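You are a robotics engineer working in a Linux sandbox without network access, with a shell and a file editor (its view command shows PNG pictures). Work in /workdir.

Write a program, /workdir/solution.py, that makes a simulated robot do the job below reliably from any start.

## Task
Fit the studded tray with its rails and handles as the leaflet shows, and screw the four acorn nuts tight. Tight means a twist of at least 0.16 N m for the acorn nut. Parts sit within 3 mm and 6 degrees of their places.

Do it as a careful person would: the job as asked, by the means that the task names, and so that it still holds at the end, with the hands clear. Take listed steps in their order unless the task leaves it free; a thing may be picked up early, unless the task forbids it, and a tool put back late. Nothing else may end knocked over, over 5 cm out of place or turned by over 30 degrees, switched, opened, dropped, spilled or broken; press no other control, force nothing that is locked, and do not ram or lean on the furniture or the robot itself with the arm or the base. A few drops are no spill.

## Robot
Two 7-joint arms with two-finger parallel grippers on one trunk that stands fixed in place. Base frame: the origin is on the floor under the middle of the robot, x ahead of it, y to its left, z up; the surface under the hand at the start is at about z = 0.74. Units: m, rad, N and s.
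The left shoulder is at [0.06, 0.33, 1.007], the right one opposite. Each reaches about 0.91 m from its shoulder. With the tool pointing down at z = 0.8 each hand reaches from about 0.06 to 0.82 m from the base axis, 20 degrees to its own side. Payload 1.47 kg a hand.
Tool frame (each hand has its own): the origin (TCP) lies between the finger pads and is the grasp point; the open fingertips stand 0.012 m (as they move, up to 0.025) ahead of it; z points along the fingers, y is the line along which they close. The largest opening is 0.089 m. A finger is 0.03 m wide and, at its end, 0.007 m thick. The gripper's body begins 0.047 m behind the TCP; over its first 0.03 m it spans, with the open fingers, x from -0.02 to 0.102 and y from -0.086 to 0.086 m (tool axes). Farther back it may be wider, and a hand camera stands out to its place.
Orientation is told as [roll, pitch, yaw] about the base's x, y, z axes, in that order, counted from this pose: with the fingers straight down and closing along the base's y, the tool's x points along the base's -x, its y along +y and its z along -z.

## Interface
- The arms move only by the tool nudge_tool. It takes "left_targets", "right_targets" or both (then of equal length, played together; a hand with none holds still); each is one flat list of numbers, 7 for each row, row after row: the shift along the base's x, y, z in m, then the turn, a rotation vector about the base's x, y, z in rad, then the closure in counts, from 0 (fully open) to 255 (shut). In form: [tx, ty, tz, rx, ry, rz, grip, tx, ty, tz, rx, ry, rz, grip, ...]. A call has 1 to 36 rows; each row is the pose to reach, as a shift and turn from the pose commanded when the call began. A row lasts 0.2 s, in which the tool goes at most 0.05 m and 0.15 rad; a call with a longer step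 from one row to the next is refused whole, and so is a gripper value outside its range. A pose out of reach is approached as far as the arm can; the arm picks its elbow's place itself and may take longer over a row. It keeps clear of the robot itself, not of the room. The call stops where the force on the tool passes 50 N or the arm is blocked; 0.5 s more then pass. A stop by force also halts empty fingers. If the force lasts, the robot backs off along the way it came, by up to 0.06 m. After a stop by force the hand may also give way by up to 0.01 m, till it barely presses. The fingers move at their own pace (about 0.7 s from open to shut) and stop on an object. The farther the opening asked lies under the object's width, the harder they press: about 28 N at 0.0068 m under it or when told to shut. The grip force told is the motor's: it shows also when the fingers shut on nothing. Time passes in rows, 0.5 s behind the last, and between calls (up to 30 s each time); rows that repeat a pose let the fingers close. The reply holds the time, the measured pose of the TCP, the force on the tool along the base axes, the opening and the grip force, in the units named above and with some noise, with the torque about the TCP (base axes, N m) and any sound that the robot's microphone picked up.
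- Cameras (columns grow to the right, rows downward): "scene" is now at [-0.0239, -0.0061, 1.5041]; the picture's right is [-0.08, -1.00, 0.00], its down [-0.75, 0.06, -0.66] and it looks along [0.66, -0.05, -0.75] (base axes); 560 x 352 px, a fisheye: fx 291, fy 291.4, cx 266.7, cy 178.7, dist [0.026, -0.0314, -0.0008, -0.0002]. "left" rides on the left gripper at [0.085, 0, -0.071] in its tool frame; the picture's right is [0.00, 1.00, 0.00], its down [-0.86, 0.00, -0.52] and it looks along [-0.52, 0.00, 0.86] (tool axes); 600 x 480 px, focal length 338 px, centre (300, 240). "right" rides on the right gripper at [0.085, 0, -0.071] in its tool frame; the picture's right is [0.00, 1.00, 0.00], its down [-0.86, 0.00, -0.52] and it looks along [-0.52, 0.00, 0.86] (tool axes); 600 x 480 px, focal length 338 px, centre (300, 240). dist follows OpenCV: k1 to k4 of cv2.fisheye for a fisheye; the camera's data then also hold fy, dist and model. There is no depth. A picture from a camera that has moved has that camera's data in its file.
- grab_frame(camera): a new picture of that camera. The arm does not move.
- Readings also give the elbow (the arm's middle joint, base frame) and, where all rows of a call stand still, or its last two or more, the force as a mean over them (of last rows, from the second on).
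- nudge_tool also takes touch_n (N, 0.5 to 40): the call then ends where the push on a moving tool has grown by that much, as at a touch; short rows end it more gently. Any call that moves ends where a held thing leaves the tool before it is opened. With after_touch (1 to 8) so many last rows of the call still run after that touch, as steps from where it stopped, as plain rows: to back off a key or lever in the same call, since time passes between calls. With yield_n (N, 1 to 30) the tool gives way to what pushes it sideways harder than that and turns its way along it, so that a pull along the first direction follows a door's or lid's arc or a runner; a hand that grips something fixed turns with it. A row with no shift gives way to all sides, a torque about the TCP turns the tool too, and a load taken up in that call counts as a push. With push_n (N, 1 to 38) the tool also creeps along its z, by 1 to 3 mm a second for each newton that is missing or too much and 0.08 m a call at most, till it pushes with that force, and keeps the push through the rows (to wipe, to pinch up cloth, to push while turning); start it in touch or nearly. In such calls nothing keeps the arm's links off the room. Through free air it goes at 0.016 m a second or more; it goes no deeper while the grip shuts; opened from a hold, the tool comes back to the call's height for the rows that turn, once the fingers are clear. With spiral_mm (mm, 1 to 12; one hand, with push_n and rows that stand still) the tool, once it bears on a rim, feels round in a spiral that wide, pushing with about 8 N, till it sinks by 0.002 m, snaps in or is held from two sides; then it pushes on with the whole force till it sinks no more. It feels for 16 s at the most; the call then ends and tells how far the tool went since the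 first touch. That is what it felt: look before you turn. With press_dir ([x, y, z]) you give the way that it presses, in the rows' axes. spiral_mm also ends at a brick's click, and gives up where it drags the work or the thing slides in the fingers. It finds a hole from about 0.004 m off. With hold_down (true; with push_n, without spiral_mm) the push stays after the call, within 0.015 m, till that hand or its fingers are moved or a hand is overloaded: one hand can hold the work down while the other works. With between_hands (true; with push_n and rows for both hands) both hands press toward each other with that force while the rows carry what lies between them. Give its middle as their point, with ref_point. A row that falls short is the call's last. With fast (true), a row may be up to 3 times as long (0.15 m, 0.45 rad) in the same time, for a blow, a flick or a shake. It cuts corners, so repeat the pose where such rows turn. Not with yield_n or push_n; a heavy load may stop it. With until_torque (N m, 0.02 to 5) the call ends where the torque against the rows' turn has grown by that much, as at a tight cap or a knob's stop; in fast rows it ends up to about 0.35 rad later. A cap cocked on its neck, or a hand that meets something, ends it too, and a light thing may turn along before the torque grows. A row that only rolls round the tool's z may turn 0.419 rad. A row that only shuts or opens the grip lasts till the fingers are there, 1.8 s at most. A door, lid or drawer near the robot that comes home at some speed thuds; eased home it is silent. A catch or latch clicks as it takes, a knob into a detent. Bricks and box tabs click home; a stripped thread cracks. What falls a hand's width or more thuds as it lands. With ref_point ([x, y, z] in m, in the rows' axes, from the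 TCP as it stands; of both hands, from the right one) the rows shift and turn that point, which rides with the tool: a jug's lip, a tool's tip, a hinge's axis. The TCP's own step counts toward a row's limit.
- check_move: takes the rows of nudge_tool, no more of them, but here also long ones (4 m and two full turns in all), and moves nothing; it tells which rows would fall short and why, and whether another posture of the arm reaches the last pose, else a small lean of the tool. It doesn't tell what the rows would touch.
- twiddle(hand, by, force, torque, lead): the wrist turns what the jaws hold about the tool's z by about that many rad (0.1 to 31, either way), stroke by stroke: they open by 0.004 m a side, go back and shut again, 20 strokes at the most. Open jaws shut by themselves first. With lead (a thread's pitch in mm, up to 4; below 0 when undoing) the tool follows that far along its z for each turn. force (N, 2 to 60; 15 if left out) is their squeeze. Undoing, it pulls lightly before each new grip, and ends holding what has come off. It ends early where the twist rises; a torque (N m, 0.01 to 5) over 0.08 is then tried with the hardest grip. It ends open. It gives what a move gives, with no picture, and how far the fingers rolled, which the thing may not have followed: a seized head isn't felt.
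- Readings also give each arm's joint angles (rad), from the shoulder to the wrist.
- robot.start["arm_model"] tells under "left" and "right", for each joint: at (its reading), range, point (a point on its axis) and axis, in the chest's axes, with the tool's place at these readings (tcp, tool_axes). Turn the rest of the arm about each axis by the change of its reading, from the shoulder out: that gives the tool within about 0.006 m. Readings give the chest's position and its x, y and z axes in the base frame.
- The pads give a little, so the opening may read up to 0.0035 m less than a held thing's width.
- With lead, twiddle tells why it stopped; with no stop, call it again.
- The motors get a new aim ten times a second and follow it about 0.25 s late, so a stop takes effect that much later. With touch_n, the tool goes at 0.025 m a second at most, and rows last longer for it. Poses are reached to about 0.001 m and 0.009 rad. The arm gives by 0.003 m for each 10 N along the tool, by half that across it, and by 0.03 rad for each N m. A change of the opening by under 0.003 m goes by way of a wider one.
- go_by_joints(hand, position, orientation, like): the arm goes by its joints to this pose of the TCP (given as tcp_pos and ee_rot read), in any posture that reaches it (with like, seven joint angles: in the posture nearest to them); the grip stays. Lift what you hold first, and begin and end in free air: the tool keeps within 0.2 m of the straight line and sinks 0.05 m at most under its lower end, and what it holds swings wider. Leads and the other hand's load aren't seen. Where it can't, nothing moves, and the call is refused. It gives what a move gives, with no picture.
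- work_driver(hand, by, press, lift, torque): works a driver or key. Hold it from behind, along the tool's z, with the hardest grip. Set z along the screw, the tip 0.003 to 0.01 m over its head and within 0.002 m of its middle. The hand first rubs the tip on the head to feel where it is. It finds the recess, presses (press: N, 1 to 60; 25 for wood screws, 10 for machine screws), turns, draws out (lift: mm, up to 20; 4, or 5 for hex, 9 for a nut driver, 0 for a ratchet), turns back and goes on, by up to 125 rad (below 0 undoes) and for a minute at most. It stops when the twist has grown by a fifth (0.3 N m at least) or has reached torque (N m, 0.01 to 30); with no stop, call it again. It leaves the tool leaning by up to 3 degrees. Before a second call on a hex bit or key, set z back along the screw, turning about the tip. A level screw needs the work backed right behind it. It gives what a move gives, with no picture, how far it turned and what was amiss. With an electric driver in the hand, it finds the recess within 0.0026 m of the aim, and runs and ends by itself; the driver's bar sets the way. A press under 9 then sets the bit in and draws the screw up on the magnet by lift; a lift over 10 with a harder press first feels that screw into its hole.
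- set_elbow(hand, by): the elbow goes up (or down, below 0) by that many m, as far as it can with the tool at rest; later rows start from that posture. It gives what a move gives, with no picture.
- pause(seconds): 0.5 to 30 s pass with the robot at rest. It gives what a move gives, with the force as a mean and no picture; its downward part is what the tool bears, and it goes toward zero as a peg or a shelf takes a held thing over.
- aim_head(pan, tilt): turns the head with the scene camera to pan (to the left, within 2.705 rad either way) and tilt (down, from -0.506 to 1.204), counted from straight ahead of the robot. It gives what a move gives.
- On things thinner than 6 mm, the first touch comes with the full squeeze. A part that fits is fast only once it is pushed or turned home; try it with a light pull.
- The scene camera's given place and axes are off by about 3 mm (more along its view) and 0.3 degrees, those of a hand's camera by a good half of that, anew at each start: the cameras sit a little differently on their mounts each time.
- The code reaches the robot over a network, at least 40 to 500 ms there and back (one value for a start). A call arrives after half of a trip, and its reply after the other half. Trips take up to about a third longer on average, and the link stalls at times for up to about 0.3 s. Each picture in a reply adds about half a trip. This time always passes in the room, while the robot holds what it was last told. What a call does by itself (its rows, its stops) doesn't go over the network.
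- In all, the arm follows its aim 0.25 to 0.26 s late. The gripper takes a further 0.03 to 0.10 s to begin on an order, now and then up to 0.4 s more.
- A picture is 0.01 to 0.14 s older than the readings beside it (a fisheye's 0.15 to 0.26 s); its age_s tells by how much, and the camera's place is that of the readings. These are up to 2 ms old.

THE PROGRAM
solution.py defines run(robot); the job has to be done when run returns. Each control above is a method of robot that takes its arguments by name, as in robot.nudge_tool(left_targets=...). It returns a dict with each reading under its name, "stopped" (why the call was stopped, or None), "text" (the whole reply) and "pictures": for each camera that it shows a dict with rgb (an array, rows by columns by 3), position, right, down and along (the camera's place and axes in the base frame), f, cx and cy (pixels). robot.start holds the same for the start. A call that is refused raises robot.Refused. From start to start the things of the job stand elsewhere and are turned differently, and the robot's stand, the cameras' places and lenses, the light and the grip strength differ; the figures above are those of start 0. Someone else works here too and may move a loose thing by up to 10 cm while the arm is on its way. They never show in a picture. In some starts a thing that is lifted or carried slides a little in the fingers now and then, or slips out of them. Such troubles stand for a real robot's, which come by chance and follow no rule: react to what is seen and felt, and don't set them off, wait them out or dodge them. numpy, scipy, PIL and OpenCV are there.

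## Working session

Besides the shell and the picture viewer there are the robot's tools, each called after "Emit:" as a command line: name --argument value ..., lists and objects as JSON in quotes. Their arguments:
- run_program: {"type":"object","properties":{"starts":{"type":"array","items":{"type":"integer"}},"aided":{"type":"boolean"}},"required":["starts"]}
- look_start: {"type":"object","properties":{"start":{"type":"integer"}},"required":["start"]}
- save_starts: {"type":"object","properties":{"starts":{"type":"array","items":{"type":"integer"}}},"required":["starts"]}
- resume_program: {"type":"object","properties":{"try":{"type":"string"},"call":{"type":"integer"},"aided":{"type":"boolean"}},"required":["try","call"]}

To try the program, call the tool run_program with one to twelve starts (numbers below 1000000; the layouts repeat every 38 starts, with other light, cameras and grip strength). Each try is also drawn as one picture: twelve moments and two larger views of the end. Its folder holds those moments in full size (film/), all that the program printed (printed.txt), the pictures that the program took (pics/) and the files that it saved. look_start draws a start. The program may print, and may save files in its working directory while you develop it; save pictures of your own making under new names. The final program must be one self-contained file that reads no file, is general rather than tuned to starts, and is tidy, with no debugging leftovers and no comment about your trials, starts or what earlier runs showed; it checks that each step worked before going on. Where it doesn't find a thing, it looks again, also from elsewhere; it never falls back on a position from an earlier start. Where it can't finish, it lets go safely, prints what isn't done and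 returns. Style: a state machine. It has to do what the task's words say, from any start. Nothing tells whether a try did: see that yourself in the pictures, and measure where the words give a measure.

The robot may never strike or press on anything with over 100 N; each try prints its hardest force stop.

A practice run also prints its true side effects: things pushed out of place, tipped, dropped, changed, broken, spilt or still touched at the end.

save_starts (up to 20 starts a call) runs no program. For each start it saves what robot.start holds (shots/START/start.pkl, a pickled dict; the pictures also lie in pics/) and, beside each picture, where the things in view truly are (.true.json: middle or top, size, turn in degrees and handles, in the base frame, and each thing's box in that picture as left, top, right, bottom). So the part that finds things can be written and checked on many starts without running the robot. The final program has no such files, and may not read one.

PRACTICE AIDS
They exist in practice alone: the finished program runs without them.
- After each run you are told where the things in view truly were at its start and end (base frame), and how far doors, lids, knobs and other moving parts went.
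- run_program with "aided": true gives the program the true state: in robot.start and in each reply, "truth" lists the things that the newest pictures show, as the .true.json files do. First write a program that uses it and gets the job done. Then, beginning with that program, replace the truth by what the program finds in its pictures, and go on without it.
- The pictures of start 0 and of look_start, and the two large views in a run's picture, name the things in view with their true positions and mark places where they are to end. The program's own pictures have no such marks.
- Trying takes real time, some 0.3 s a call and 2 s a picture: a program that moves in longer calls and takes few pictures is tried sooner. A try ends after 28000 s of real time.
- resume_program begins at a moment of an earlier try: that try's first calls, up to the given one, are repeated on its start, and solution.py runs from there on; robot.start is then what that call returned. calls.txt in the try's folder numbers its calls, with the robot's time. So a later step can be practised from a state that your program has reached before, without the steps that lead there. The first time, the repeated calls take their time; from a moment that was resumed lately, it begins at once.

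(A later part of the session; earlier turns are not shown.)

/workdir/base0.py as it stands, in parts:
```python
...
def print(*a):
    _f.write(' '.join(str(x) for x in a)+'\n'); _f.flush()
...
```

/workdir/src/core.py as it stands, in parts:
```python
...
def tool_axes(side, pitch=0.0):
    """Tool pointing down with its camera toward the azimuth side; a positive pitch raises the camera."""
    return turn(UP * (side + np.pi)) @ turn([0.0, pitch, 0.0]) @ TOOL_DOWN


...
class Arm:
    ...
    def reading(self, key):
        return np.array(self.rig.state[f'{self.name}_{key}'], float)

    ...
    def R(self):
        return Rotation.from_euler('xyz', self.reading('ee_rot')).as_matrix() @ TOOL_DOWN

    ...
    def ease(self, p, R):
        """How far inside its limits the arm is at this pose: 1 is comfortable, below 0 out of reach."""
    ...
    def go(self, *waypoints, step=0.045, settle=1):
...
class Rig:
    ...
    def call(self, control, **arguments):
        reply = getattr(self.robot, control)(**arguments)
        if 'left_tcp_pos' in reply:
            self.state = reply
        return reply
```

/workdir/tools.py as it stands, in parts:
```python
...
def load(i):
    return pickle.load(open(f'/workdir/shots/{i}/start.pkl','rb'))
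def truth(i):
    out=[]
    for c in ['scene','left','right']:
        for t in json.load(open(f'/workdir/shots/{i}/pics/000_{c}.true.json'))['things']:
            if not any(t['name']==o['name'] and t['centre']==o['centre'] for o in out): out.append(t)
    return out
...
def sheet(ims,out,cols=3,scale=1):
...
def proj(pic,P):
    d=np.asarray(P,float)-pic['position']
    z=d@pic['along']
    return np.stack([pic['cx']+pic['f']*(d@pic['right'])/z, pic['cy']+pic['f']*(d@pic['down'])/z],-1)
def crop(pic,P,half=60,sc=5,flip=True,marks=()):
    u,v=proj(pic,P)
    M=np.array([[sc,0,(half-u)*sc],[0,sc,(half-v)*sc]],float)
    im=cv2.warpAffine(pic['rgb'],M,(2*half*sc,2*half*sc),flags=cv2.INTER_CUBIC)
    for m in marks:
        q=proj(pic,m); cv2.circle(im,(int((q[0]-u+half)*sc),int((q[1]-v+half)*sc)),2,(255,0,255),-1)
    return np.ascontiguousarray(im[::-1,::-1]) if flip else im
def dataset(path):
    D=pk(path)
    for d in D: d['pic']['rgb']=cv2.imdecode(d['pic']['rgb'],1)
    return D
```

View /workdir/start0/pics/000_scene.png

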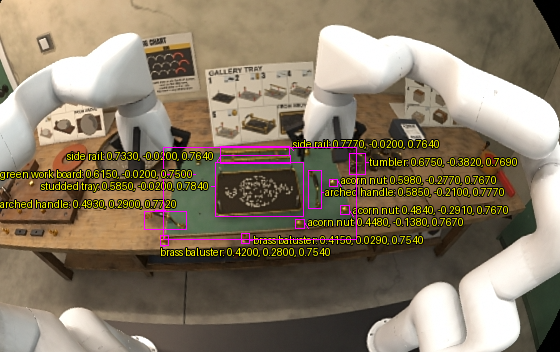

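```bash
cd /workdir && python -c "
from tools import *
D=dataset('runs/011_start8/data.pkl')
for i,d in enumerate(D): print(i,d['tag'],d['hand'],np.round(d['pic']['position'],3))
sheet([d['pic']['rgb'] for d in D if d['tag'] in('survey','scene')]+[d['pic']['rgb'] for d in D if d['tag']=='tray'][:2],'tmp/a.png',3)
print(D[0]['pic'].keys(), D[1]['pic'].keys())
print(D[1]['truth'][0])
"
```

```text
0 scene scene [-0.029  0.     1.496]
1 survey left [0.436 0.334 1.113]
2 survey left [0.597 0.366 1.112]
3 survey left [0.514 0.33  1.134]
4 tray left [0.436 0.177 0.983]
5 tray left [0.471 0.089 0.958]
6 tray left [ 0.482 -0.     0.982]
7 tray left [0.326 0.01  0.952]
8 brass baluster[0.345, 0.379, 0.766] left [0.415 0.328 0.948]
9 brass baluster[0.345, 0.379, 0.766] left [0.396 0.45  0.947]
10 brass baluster[0.362, 0.287, 0.766] left [0.431 0.339 0.948]
11 brass baluster[0.362, 0.287, 0.766] left [0.414 0.217 0.946]
12 arched handle[0.498, 0.294, 0.777] left [0.563 0.351 0.958]
13 arched handle[0.498, 0.294, 0.777] left [0.555 0.228 0.959]
14 brass baluster[0.691, 0.302, 0.766] left [0.748 0.238 0.946]
15 brass baluster[0.691, 0.302, 0.766] left [0.754 0.36  0.948]
16 survey right [ 0.436 -0.074  1.111]
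17 survey right [ 0.595 -0.108  1.11 ]
18 survey right [ 0.514 -0.071  1.133]
19 tray right [ 0.438 -0.008  0.982]
20 tray right [0.47  0.078 0.96 ]
21 tray right [0.484 0.169 0.981]
22 tray right [0.326 0.159 0.952]
23 tray right [0.415 0.048 0.953]
24 acorn nut[0.448, -0.072, 0.767] right [ 0.532 -0.09   0.948]
25 acorn nut[0.448, -0.072, 0.767] right [0.466 0.011 0.948]
26 acorn nut[0.516, -0.096, 0.767] right [ 0.543 -0.014  0.946]
27 acorn nut[0.516, -0.096, 0.767] right [ 0.598 -0.124  0.948]
28 acorn nut[0.643, -0.11, 0.767] right [ 0.723 -0.149  0.946]
29 acorn nut[0.643, -0.11, 0.767] right [ 0.677 -0.031  0.948]
30 acorn nut[0.692, -0.061, 0.767] right [ 0.773 -0.094  0.946]
31 acorn nut[0.692, -0.061, 0.767] right [0.724 0.018 0.947]
dict_keys(['position', 'right', 'down', 'along', 'f', 'cx', 'cy', 'fy', 'dist', 'model', 'age_s', 'rgb']) dict_keys(['position', 'right', 'down', 'along', 'f', 'cx', 'cy', 'age_s', 'rgb'])
{'name': 'studded tray', 'centre': [0.449, 0.085, 0.784], 'size': [0.274, 0.178, 0.064], 'yaw': -6.0, 'tilt': 0, 'foot_top_z': [0.752, 0.816]}
```

View /workdir/tmp/a.png

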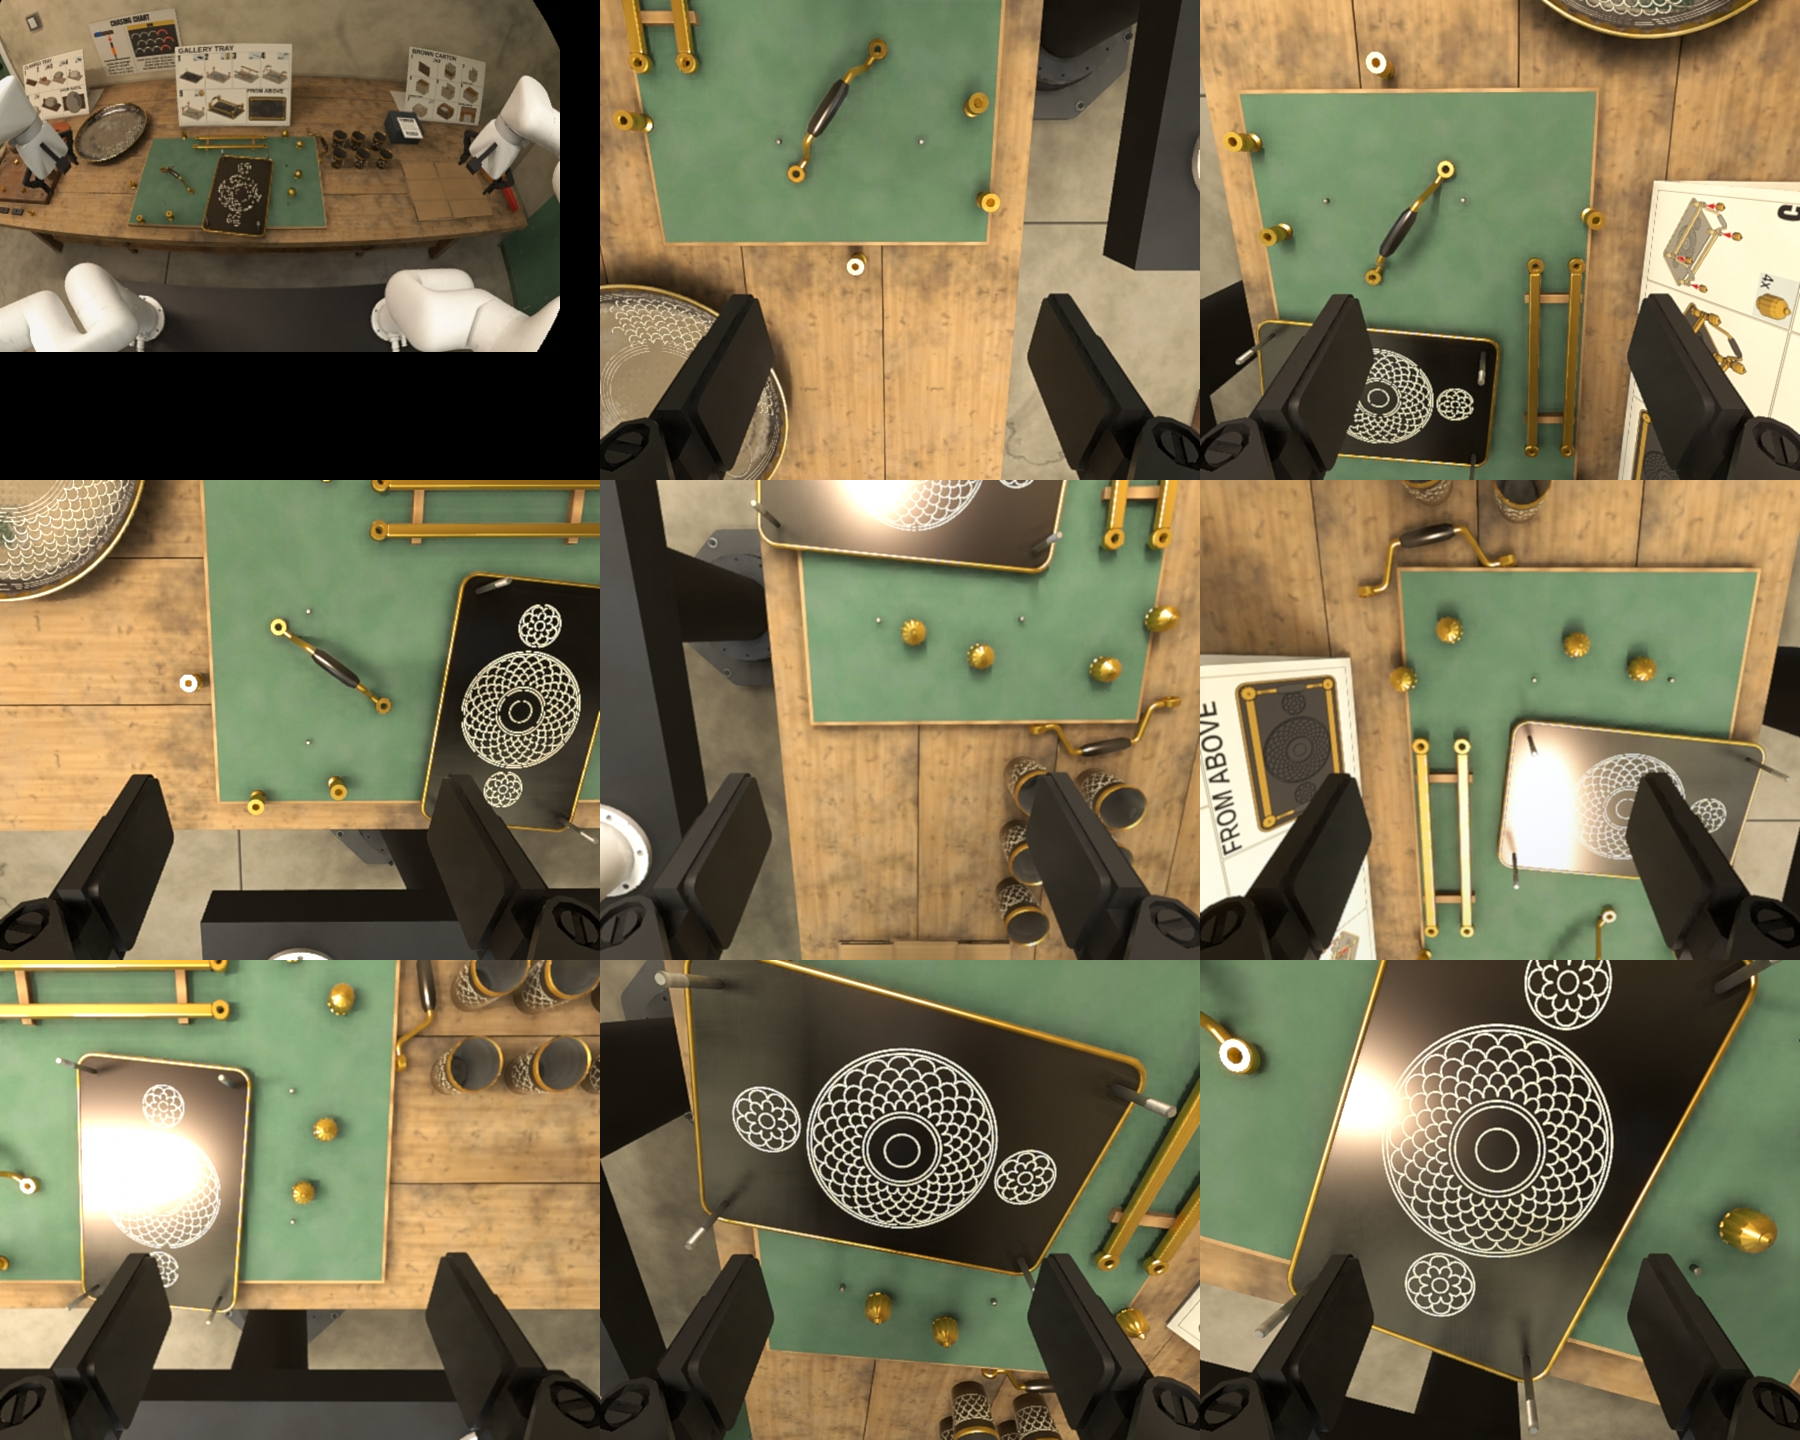

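```bash
cd /workdir && cat > tmp/c3.py <<'E'
import sys; sys.path.insert(0,'.')
from tools import *
ims=[]
for i in range(38):
    s=load(i); T=truth(i)
    b=[t for t in T if t['name'].startswith('green')][0]['centre']
    out=[]
    for c in ['left','right','scene']:
        p=s['pictures'][c]; rgb=cv2.GaussianBlur(p['rgb'].astype(np.float32),(0,0),1.0)
        L=np.log(rgb+8); rg=L[...,0]-L[...,1]; gb=L[...,1]-L[...,2]
        felt=(rg<-0.12)&(gb>0.03)&(rgb[...,1]>40)
        wood=(rg>0.15)&(gb>0.15)&(rgb[...,1]>60)
        f=lambda m:(np.median(rg[m]),np.median(gb[m]),np.median(rgb[...,1][m]),np.percentile(gb[m],97)) if m.sum()>500 else (np.nan,)*4
        out.append('%s felt %5.2f %4.2f %3.0f wood %4.2f %4.2f %3.0f p97 %4.2f'%(c[0],*f(felt)[:3],*f(wood)))
    print(i,' | '.join(out), s['pictures']['left']['f'], s['pictures']['right']['f'])
    ims.append(s['pictures']['left']['rgb'])
sheet(ims[:36],'tmp/a.png',6,0.5)
E
python tmp/c3.py
```

```text
0 l felt -0.16 0.27 143 wood 0.27 0.37 160 p97 0.71 | r felt -0.19 0.25 143 wood 0.22 0.35 123 p97 0.70 | s felt -0.18 0.26  92 wood 0.25 0.36  96 p97 0.60 337.5 337.5
1 l felt -0.20 0.28 121 wood 0.24 0.40 127 p97 0.86 | r felt -0.24 0.25 118 wood 0.19 0.36 119 p97 0.68 | s felt -0.22 0.27  73 wood 0.23 0.38  77 p97 0.58 337.5 337.5
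2 l felt -0.18 0.28 139 wood 0.25 0.40 158 p97 0.76 | r felt -0.15 0.30 133 wood 0.26 0.39 132 p97 0.76 | s felt -0.18 0.28 102 wood 0.26 0.39  89 p97 0.64 337.5 337.5
3 l felt -0.21 0.25 105 wood 0.23 0.37 117 p97 0.74 | r felt -0.16 0.29 124 wood 0.27 0.40 116 p97 0.75 | s felt -0.22 0.24  88 wood 0.23 0.35  87 p97 0.54 337.5 337.5
4 l felt -0.20 0.26 113 wood 0.24 0.37 124 p97 0.81 | r felt -0.17 0.29 137 wood 0.27 0.40 126 p97 0.74 | s felt -0.23 0.26  90 wood 0.21 0.37  89 p97 0.51 337.5 337.5
5 l felt -0.23 0.26 123 wood 0.21 0.37 137 p97 0.80 | r felt -0.17 0.33 140 wood 0.26 0.43 132 p97 0.76 | s felt -0.20 0.27  76 wood 0.24 0.38  82 p97 0.56 337.5 337.5
6 l felt -0.16 0.27 131 wood 0.27 0.38 139 p97 0.86 | r felt -0.20 0.26 127 wood 0.22 0.35 122 p97 0.65 | s felt -0.20 0.25 101 wood 0.24 0.36  93 p97 0.59 337.5 337.5
7 l felt -0.19 0.28 113 wood 0.25 0.39 118 p97 0.87 | r felt -0.20 0.28  94 wood 0.23 0.36  95 p97 0.77 | s felt -0.18 0.28  69 wood 0.26 0.38  75 p97 0.56 337.5 337.5
8 l felt -0.19 0.30 140 wood 0.24 0.41 148 p97 0.87 | r felt -0.20 0.29 144 wood 0.23 0.40 130 p97 0.78 | s felt -0.17 0.31  92 wood 0.26 0.41  88 p97 0.57 337.5 337.5
9 l felt -0.20 0.27 122 wood 0.23 0.38 145 p97 0.72 | r felt -0.20 0.26 134 wood 0.23 0.38 125 p97 0.70 | s felt -0.19 0.28  59 wood 0.27 0.39  81 p97 0.64 337.5 337.5
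10 l felt -0.23 0.25 126 wood 0.22 0.36 131 p97 0.78 | r felt -0.22 0.25 142 wood 0.21 0.36 131 p97 0.79 | s felt -0.22 0.25  85 wood 0.23 0.37  85 p97 0.60 337.5 337.5
11 l felt -0.16 0.27 141 wood 0.26 0.38 145 p97 0.88 | r felt -0.17 0.31 115 wood 0.26 0.41 115 p97 0.75 | s felt -0.17 0.29  73 wood 0.27 0.39  85 p97 0.59 337.5 337.5
12 l felt -0.17 0.28 114 wood 0.26 0.40 133 p97 0.85 | r felt -0.18 0.27 149 wood 0.23 0.37 136 p97 0.73 | s felt -0.18 0.26  75 wood 0.26 0.37  80 p97 0.54 337.5 337.5
13 l felt -0.17 0.30 106 wood 0.26 0.40 121 p97 0.78 | r felt -0.19 0.32 132 wood 0.24 0.42 120 p97 0.84 | s felt -0.19 0.30  77 wood 0.25 0.41  81 p97 0.57 337.5 337.5
14 l felt -0.21 0.25 135 wood 0.23 0.36 147 p97 0.69 | r felt -0.18 0.29 135 wood 0.25 0.40 126 p97 0.88 | s felt -0.23 0.24  73 wood 0.22 0.35  92 p97 0.57 337.5 337.5
15 l felt -0.24 0.25 119 wood 0.21 0.37 124 p97 0.87 | r felt -0.22 0.26  91 wood 0.23 0.38  92 p97 0.82 | s felt -0.22 0.26  74 wood 0.22 0.37  81 p97 0.51 337.5 337.5Traceback (most recent call last):
  File "/workdir/tmp/c3.py", line 6, in <module>
    b=[t for t in T if t['name'].startswith('green')][0]['centre']
      ~~~~~~~~~~~~~~~~~~~~~~~~~~~~~~~~~~~~~~~~~~~~~~~^^^
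IndexError: list index out of range
```

View /workdir/tmp/a.png

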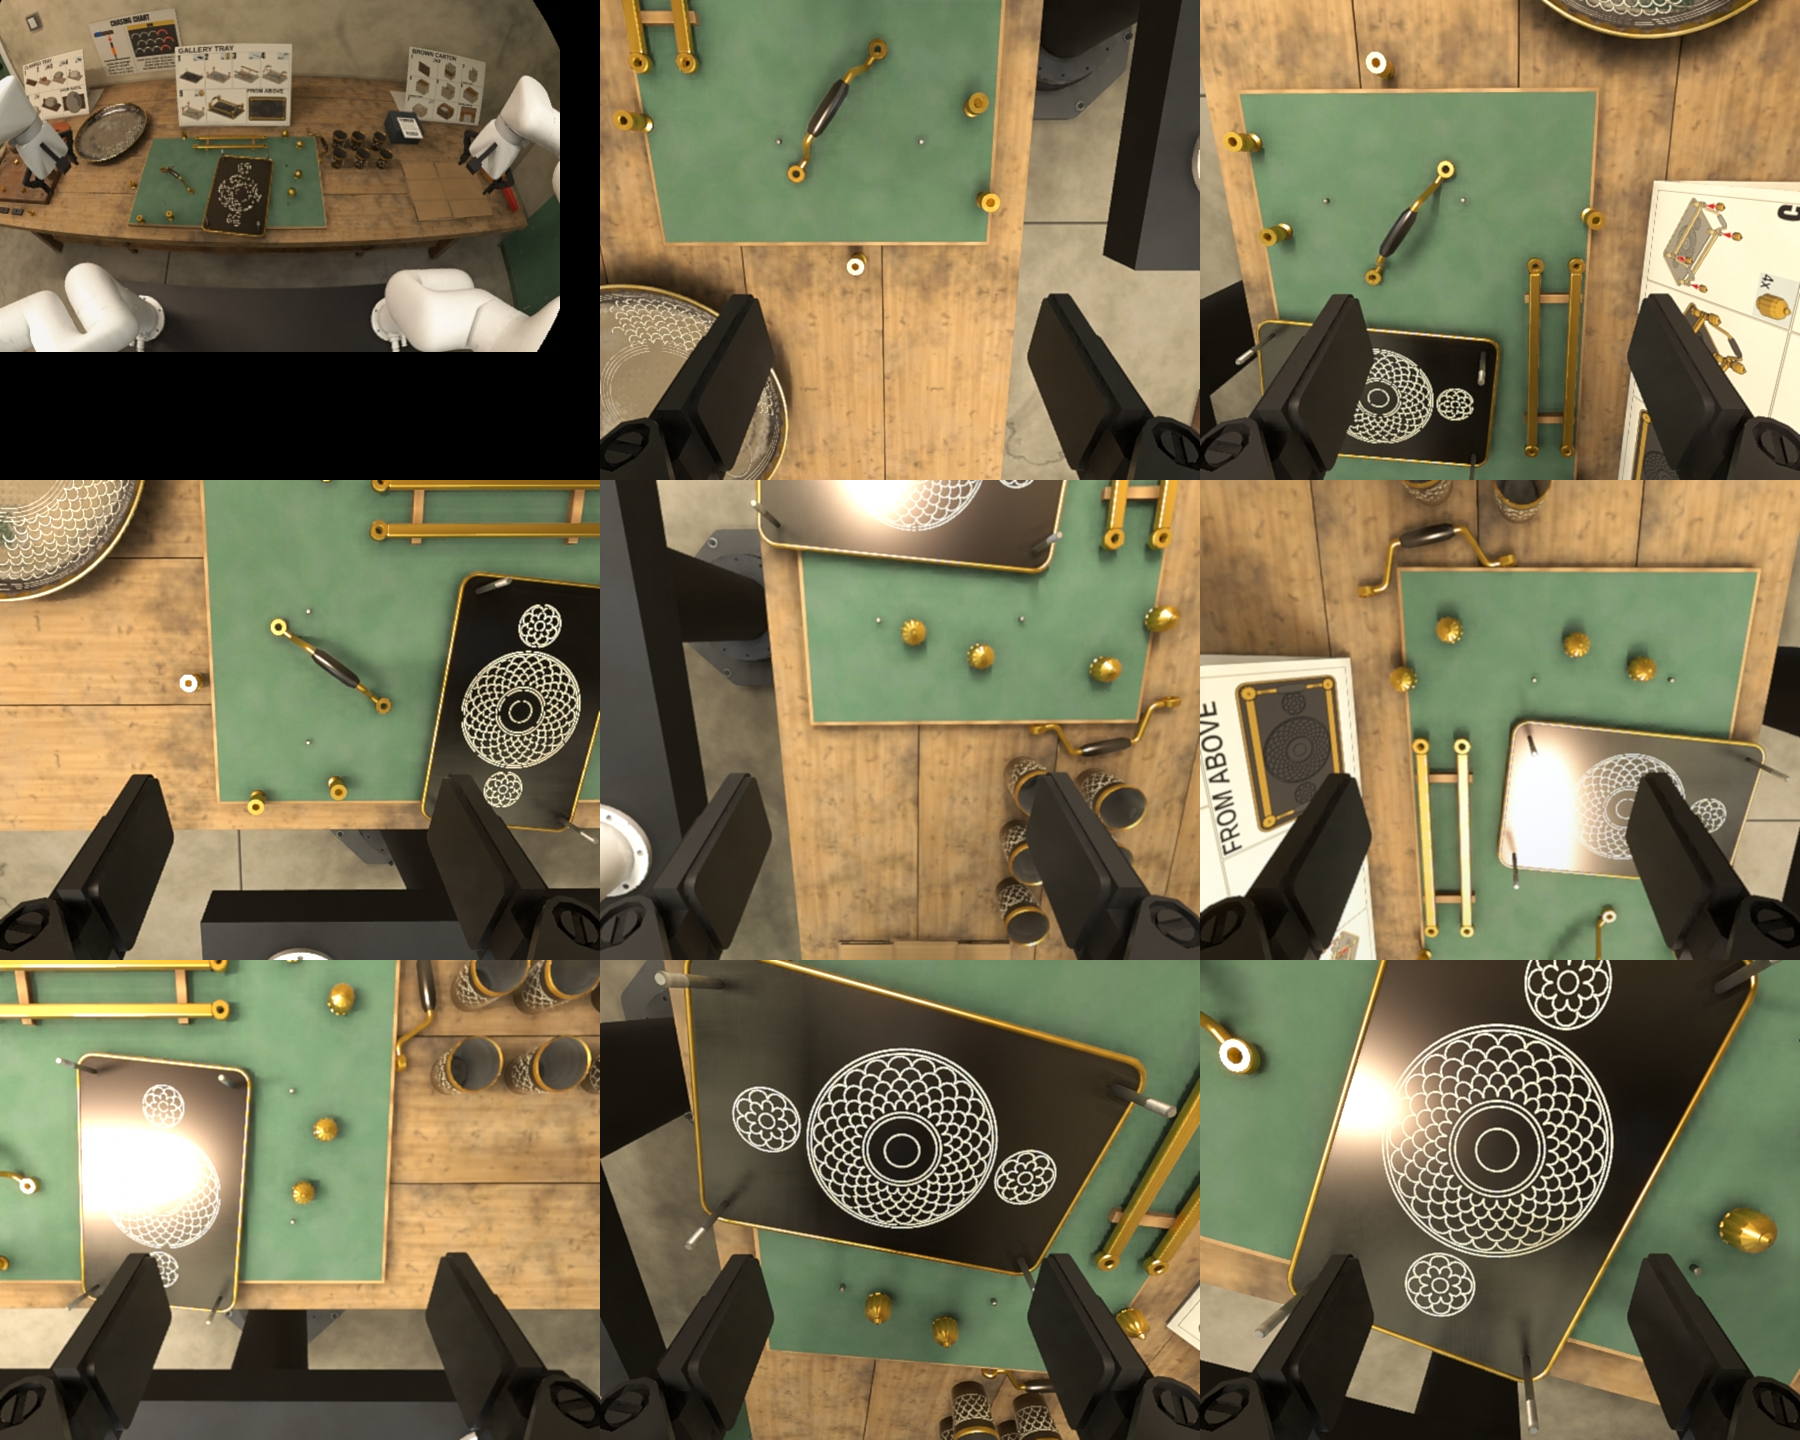

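```bash
cd /workdir && cat > tmp/c4.py <<'E'
import sys; sys.path.insert(0,'.')
from tools import *
def ev(rgb):
    x=cv2.GaussianBlur(rgb.astype(np.float32),(0,0),0.6)
    L=np.log(x+6); rg=L[...,0]-L[...,1]; gb=L[...,1]-L[...,2]
    felt=(rg<-0.1)&(gb>0.05)&(x[...,1]>40)
    cast=np.median(gb[felt])-0.27 if felt.sum()>2000 else 0
    return gb-cast,rg,x
ims=[]
for st,ks in [(1,[]),(22,[]),(31,[])]:
    D=dataset(f'runs/011_start{st}/data.pkl')
    for d in D:
        if '[' in d['tag'] and 'handle' not in d['tag']:
            c=np.array(eval(d['tag'][d['tag'].index('['):]))
            if len(ims)>=72: break
            gb,rg,x=ev(d['pic']['rgb'])
            ims.append(crop(d['pic'],c,40,2))
            p=dict(d['pic']); p['rgb']=cv2.applyColorMap(np.uint8(np.clip(gb/1.4,0,1)*255),cv2.COLORMAP_JET)[...,::-1].copy()
            ims.append(crop(p,c,40,2))
sheet(ims,'tmp/a.png',12)
E
python tmp/c4.py
```

```text
(no output)
```

View /workdir/tmp/a.png

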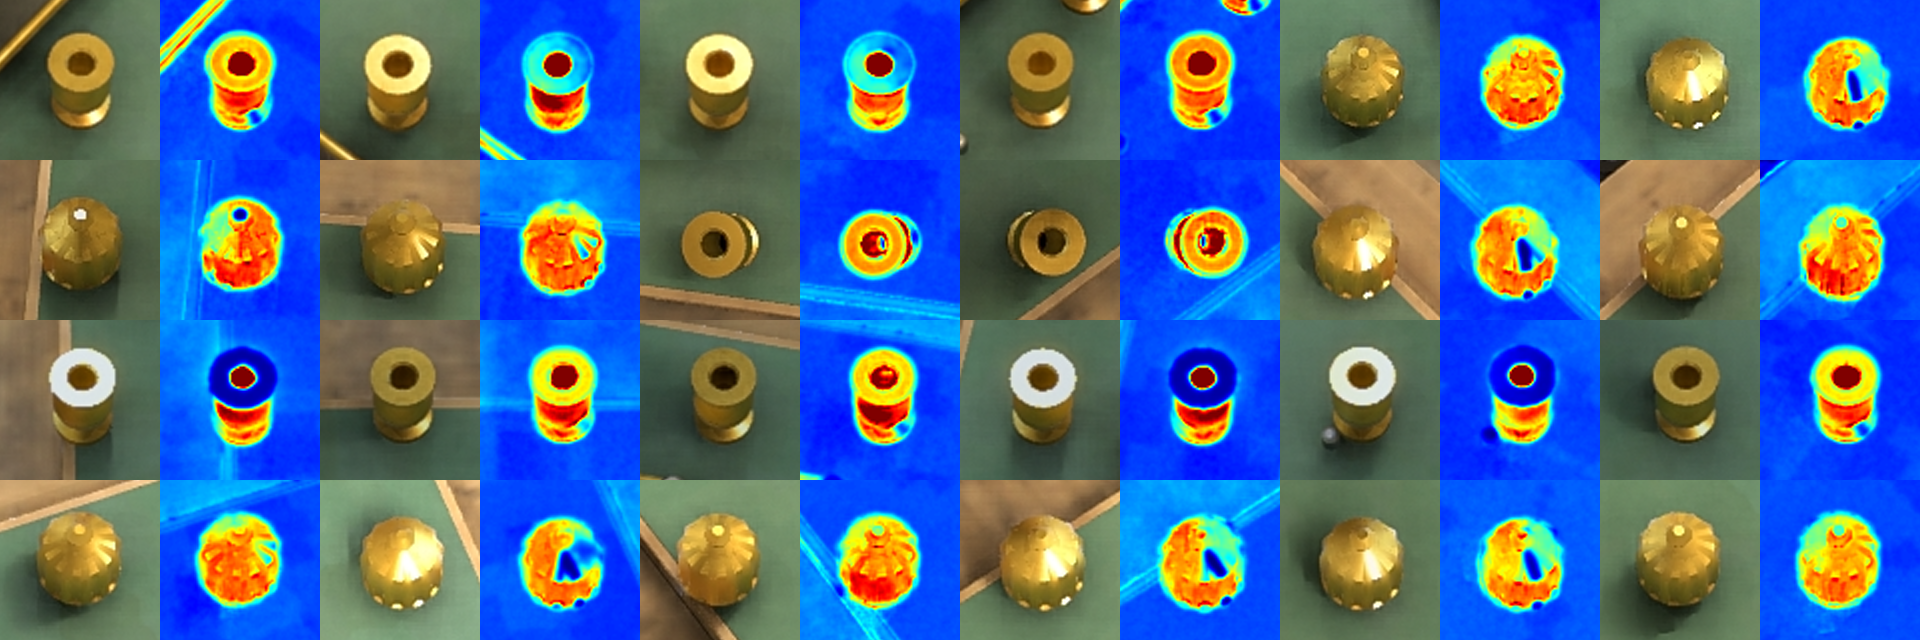

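```bash
cd /workdir && cat > tmp/g1.py <<'E'
import pickle
def run(robot):
    rig=Rig(robot); L,Rr=rig.arms; data=[]
    def shot(cam,tag):
        r=rig.call('grab_frame',camera=cam)
        data.append(dict(tag=tag,hand=cam,pic=r['pictures'][cam],read={k:v for k,v in rig.state.items() if k not in('pictures','truth','text')}))
    # right hand poses as the model, left hand looks at it from the side
    p=np.array([0.45,-0.1,0.98])
    Rl=tool_axes(-np.pi/2,0.9)
    ang=0.546-0.25
    target=p+[0,0,0.07]
    cam=target-0.33*(Rl@np.array([-np.sin(ang),0,np.cos(ang)])); 
    Rl=tool_axes(-np.pi/2,1.75); cam=target-0.30*(Rl@np.array([-np.sin(ang),0,np.cos(ang)])); pl=cam-Rl@np.array([0.085,0,-0.071])
    print(pl,L.ease(pl,Rl))
    print(L.go((np.array([0.4,0.3,1.08]),tool_axes(-np.pi/2)),(pl,Rl)),L.p,L.reading('joint angles'))
    for side in [0,-np.pi/2]:
        for gap in [0.089,0.035,0.016]:
            Rr.gap=gap
            print(Rr.go((p,tool_axes(side)),settle=5))
            shot('left',f'{side} {gap}')
            if side==0: shot('right',f'own {gap}')
    for d in data:
        d['pic']=dict(d['pic']); d['pic']['rgb']=cv2.imencode('.png',d['pic']['rgb'])[1]
    pickle.dump(data,open('data.pkl','wb'))
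E
cat src/core.py tmp/g1.py > solution.py
```

```text
(no output)
```

Emit:
run_program --starts '[0]' --aided true

```text
start 0: the program ran to its end; ended at 25 s after 17 calls; force stops 0; side effects: none; picture: runs/012_start0/film.png
truly, at the start (base frame, m): studded tray middle [0.585, -0.02, 0.784], turned -90.0 degrees; brass baluster middle [0.415, 0.029, 0.754], turned 59.0 degrees; brass baluster middle [0.74, 0.19, 0.766], turned 104.0 degrees; brass baluster middle [0.759, 0.154, 0.766], turned -145.0 degrees; brass baluster middle [0.42, 0.28, 0.754], turned 98.0 degrees; side rail middle [0.733, -0.02, 0.764], turned -90.0 degrees; arched handle middle [0.493, 0.29, 0.772], turned 68.0 degrees; side rail middle [0.777, -0.02, 0.764], turned -90.0 degrees; arched handle middle [0.585, -0.21, 0.777], turned 0.0 degrees; acorn nut middle [0.448, -0.138, 0.767], turned 87.0 degrees; acorn nut middle [0.752, -0.213, 0.767], turned -120.0 degrees; acorn nut middle [0.484, -0.291, 0.767], turned -94.0 degrees; acorn nut middle [0.598, -0.277, 0.767], turned -61.0 degrees; green work board middle [0.615, -0.02, 0.75], turned -90.0 degrees; tumbler middle [0.675, -0.382, 0.769], turned -90.0 degrees
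truly, at the end (base frame, m): studded tray middle [0.585, -0.02, 0.784], turned -90.0 degrees; brass baluster middle [0.415, 0.029, 0.754], turned 59.0 degrees; brass baluster middle [0.74, 0.19, 0.766], turned 104.0 degrees; brass baluster middle [0.759, 0.154, 0.766], turned -145.0 degrees; brass baluster middle [0.42, 0.28, 0.754], turned 98.0 degrees; side rail middle [0.733, -0.02, 0.764], turned -90.0 degrees; arched handle middle [0.493, 0.29, 0.772], turned 68.0 degrees; side rail middle [0.777, -0.02, 0.764], turned -90.0 degrees; arched handle middle [0.585, -0.21, 0.777], turned 0.0 degrees; acorn nut middle [0.448, -0.138, 0.767], turned 87.0 degrees; acorn nut middle [0.752, -0.213, 0.767], turned -120.0 degrees; acorn nut middle [0.484, -0.291, 0.767], turned -94.0 degrees; acorn nut middle [0.598, -0.277, 0.767], turned -61.0 degrees; green work board middle [0.615, -0.02, 0.75], turned -90.0 degrees; tumbler middle [0.675, -0.382, 0.769], turned -90.0 degrees
[0.45       0.1129422  1.01397595] 0.17477346008533678
True [0.4507 0.1127 1.0143] [ 0.578  0.248 -0.71   2.402  1.651  1.923 -2.578]
True
True
True
True
True
True
```

```bash
cd /workdir && cat > tmp/c5.py <<'E'
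import sys; sys.path.insert(0,'.')
from tools import *
from scipy.spatial.transform import Rotation
D=dataset('runs/012_start0/data.pkl'); ims=[]
for d in D:
    if d['hand']!='left': continue
    pic=d['pic']; p=np.array(d['read']['right_tcp_pos']); R=Rotation.from_euler('xyz',d['read']['right_ee_rot']).as_matrix()@np.diag([-1.,1,-1])
    im=pic['rgb'].copy()
    lat=R[:,0] if abs(R[0,0])>0.5 else R[:,1]
    for a in np.arange(-0.1,0.101,0.02):
        for z in np.arange(-0.2,0.041,0.02):
            q=proj(pic,p+a*lat+z*R[:,2]); cv2.circle(im,(int(round(q[0])),int(round(q[1]))),1 if abs(a)>1e-6 and abs(z)>1e-6 else 2,(255,0,255),-1)
    print(d['tag'],np.round(lat,2),d['read']['right_gripper_width'])
    ims.append(im[::-1,::-1])
sheet(ims,'tmp/a.png',3)
E
python tmp/c5.py
```

```text
0 0.089 [ 1. -0.  0.] 0.0889
0 0.035 [ 1. -0.  0.] 0.035
0 0.016 [1.   0.01 0.  ] 0.016
-1.5707963267948966 0.089 [-1.    0.   -0.01] 0.0887
-1.5707963267948966 0.035 [-1.  0.  0.] 0.0349
-1.5707963267948966 0.016 [-1.  0.  0.] 0.0154
```

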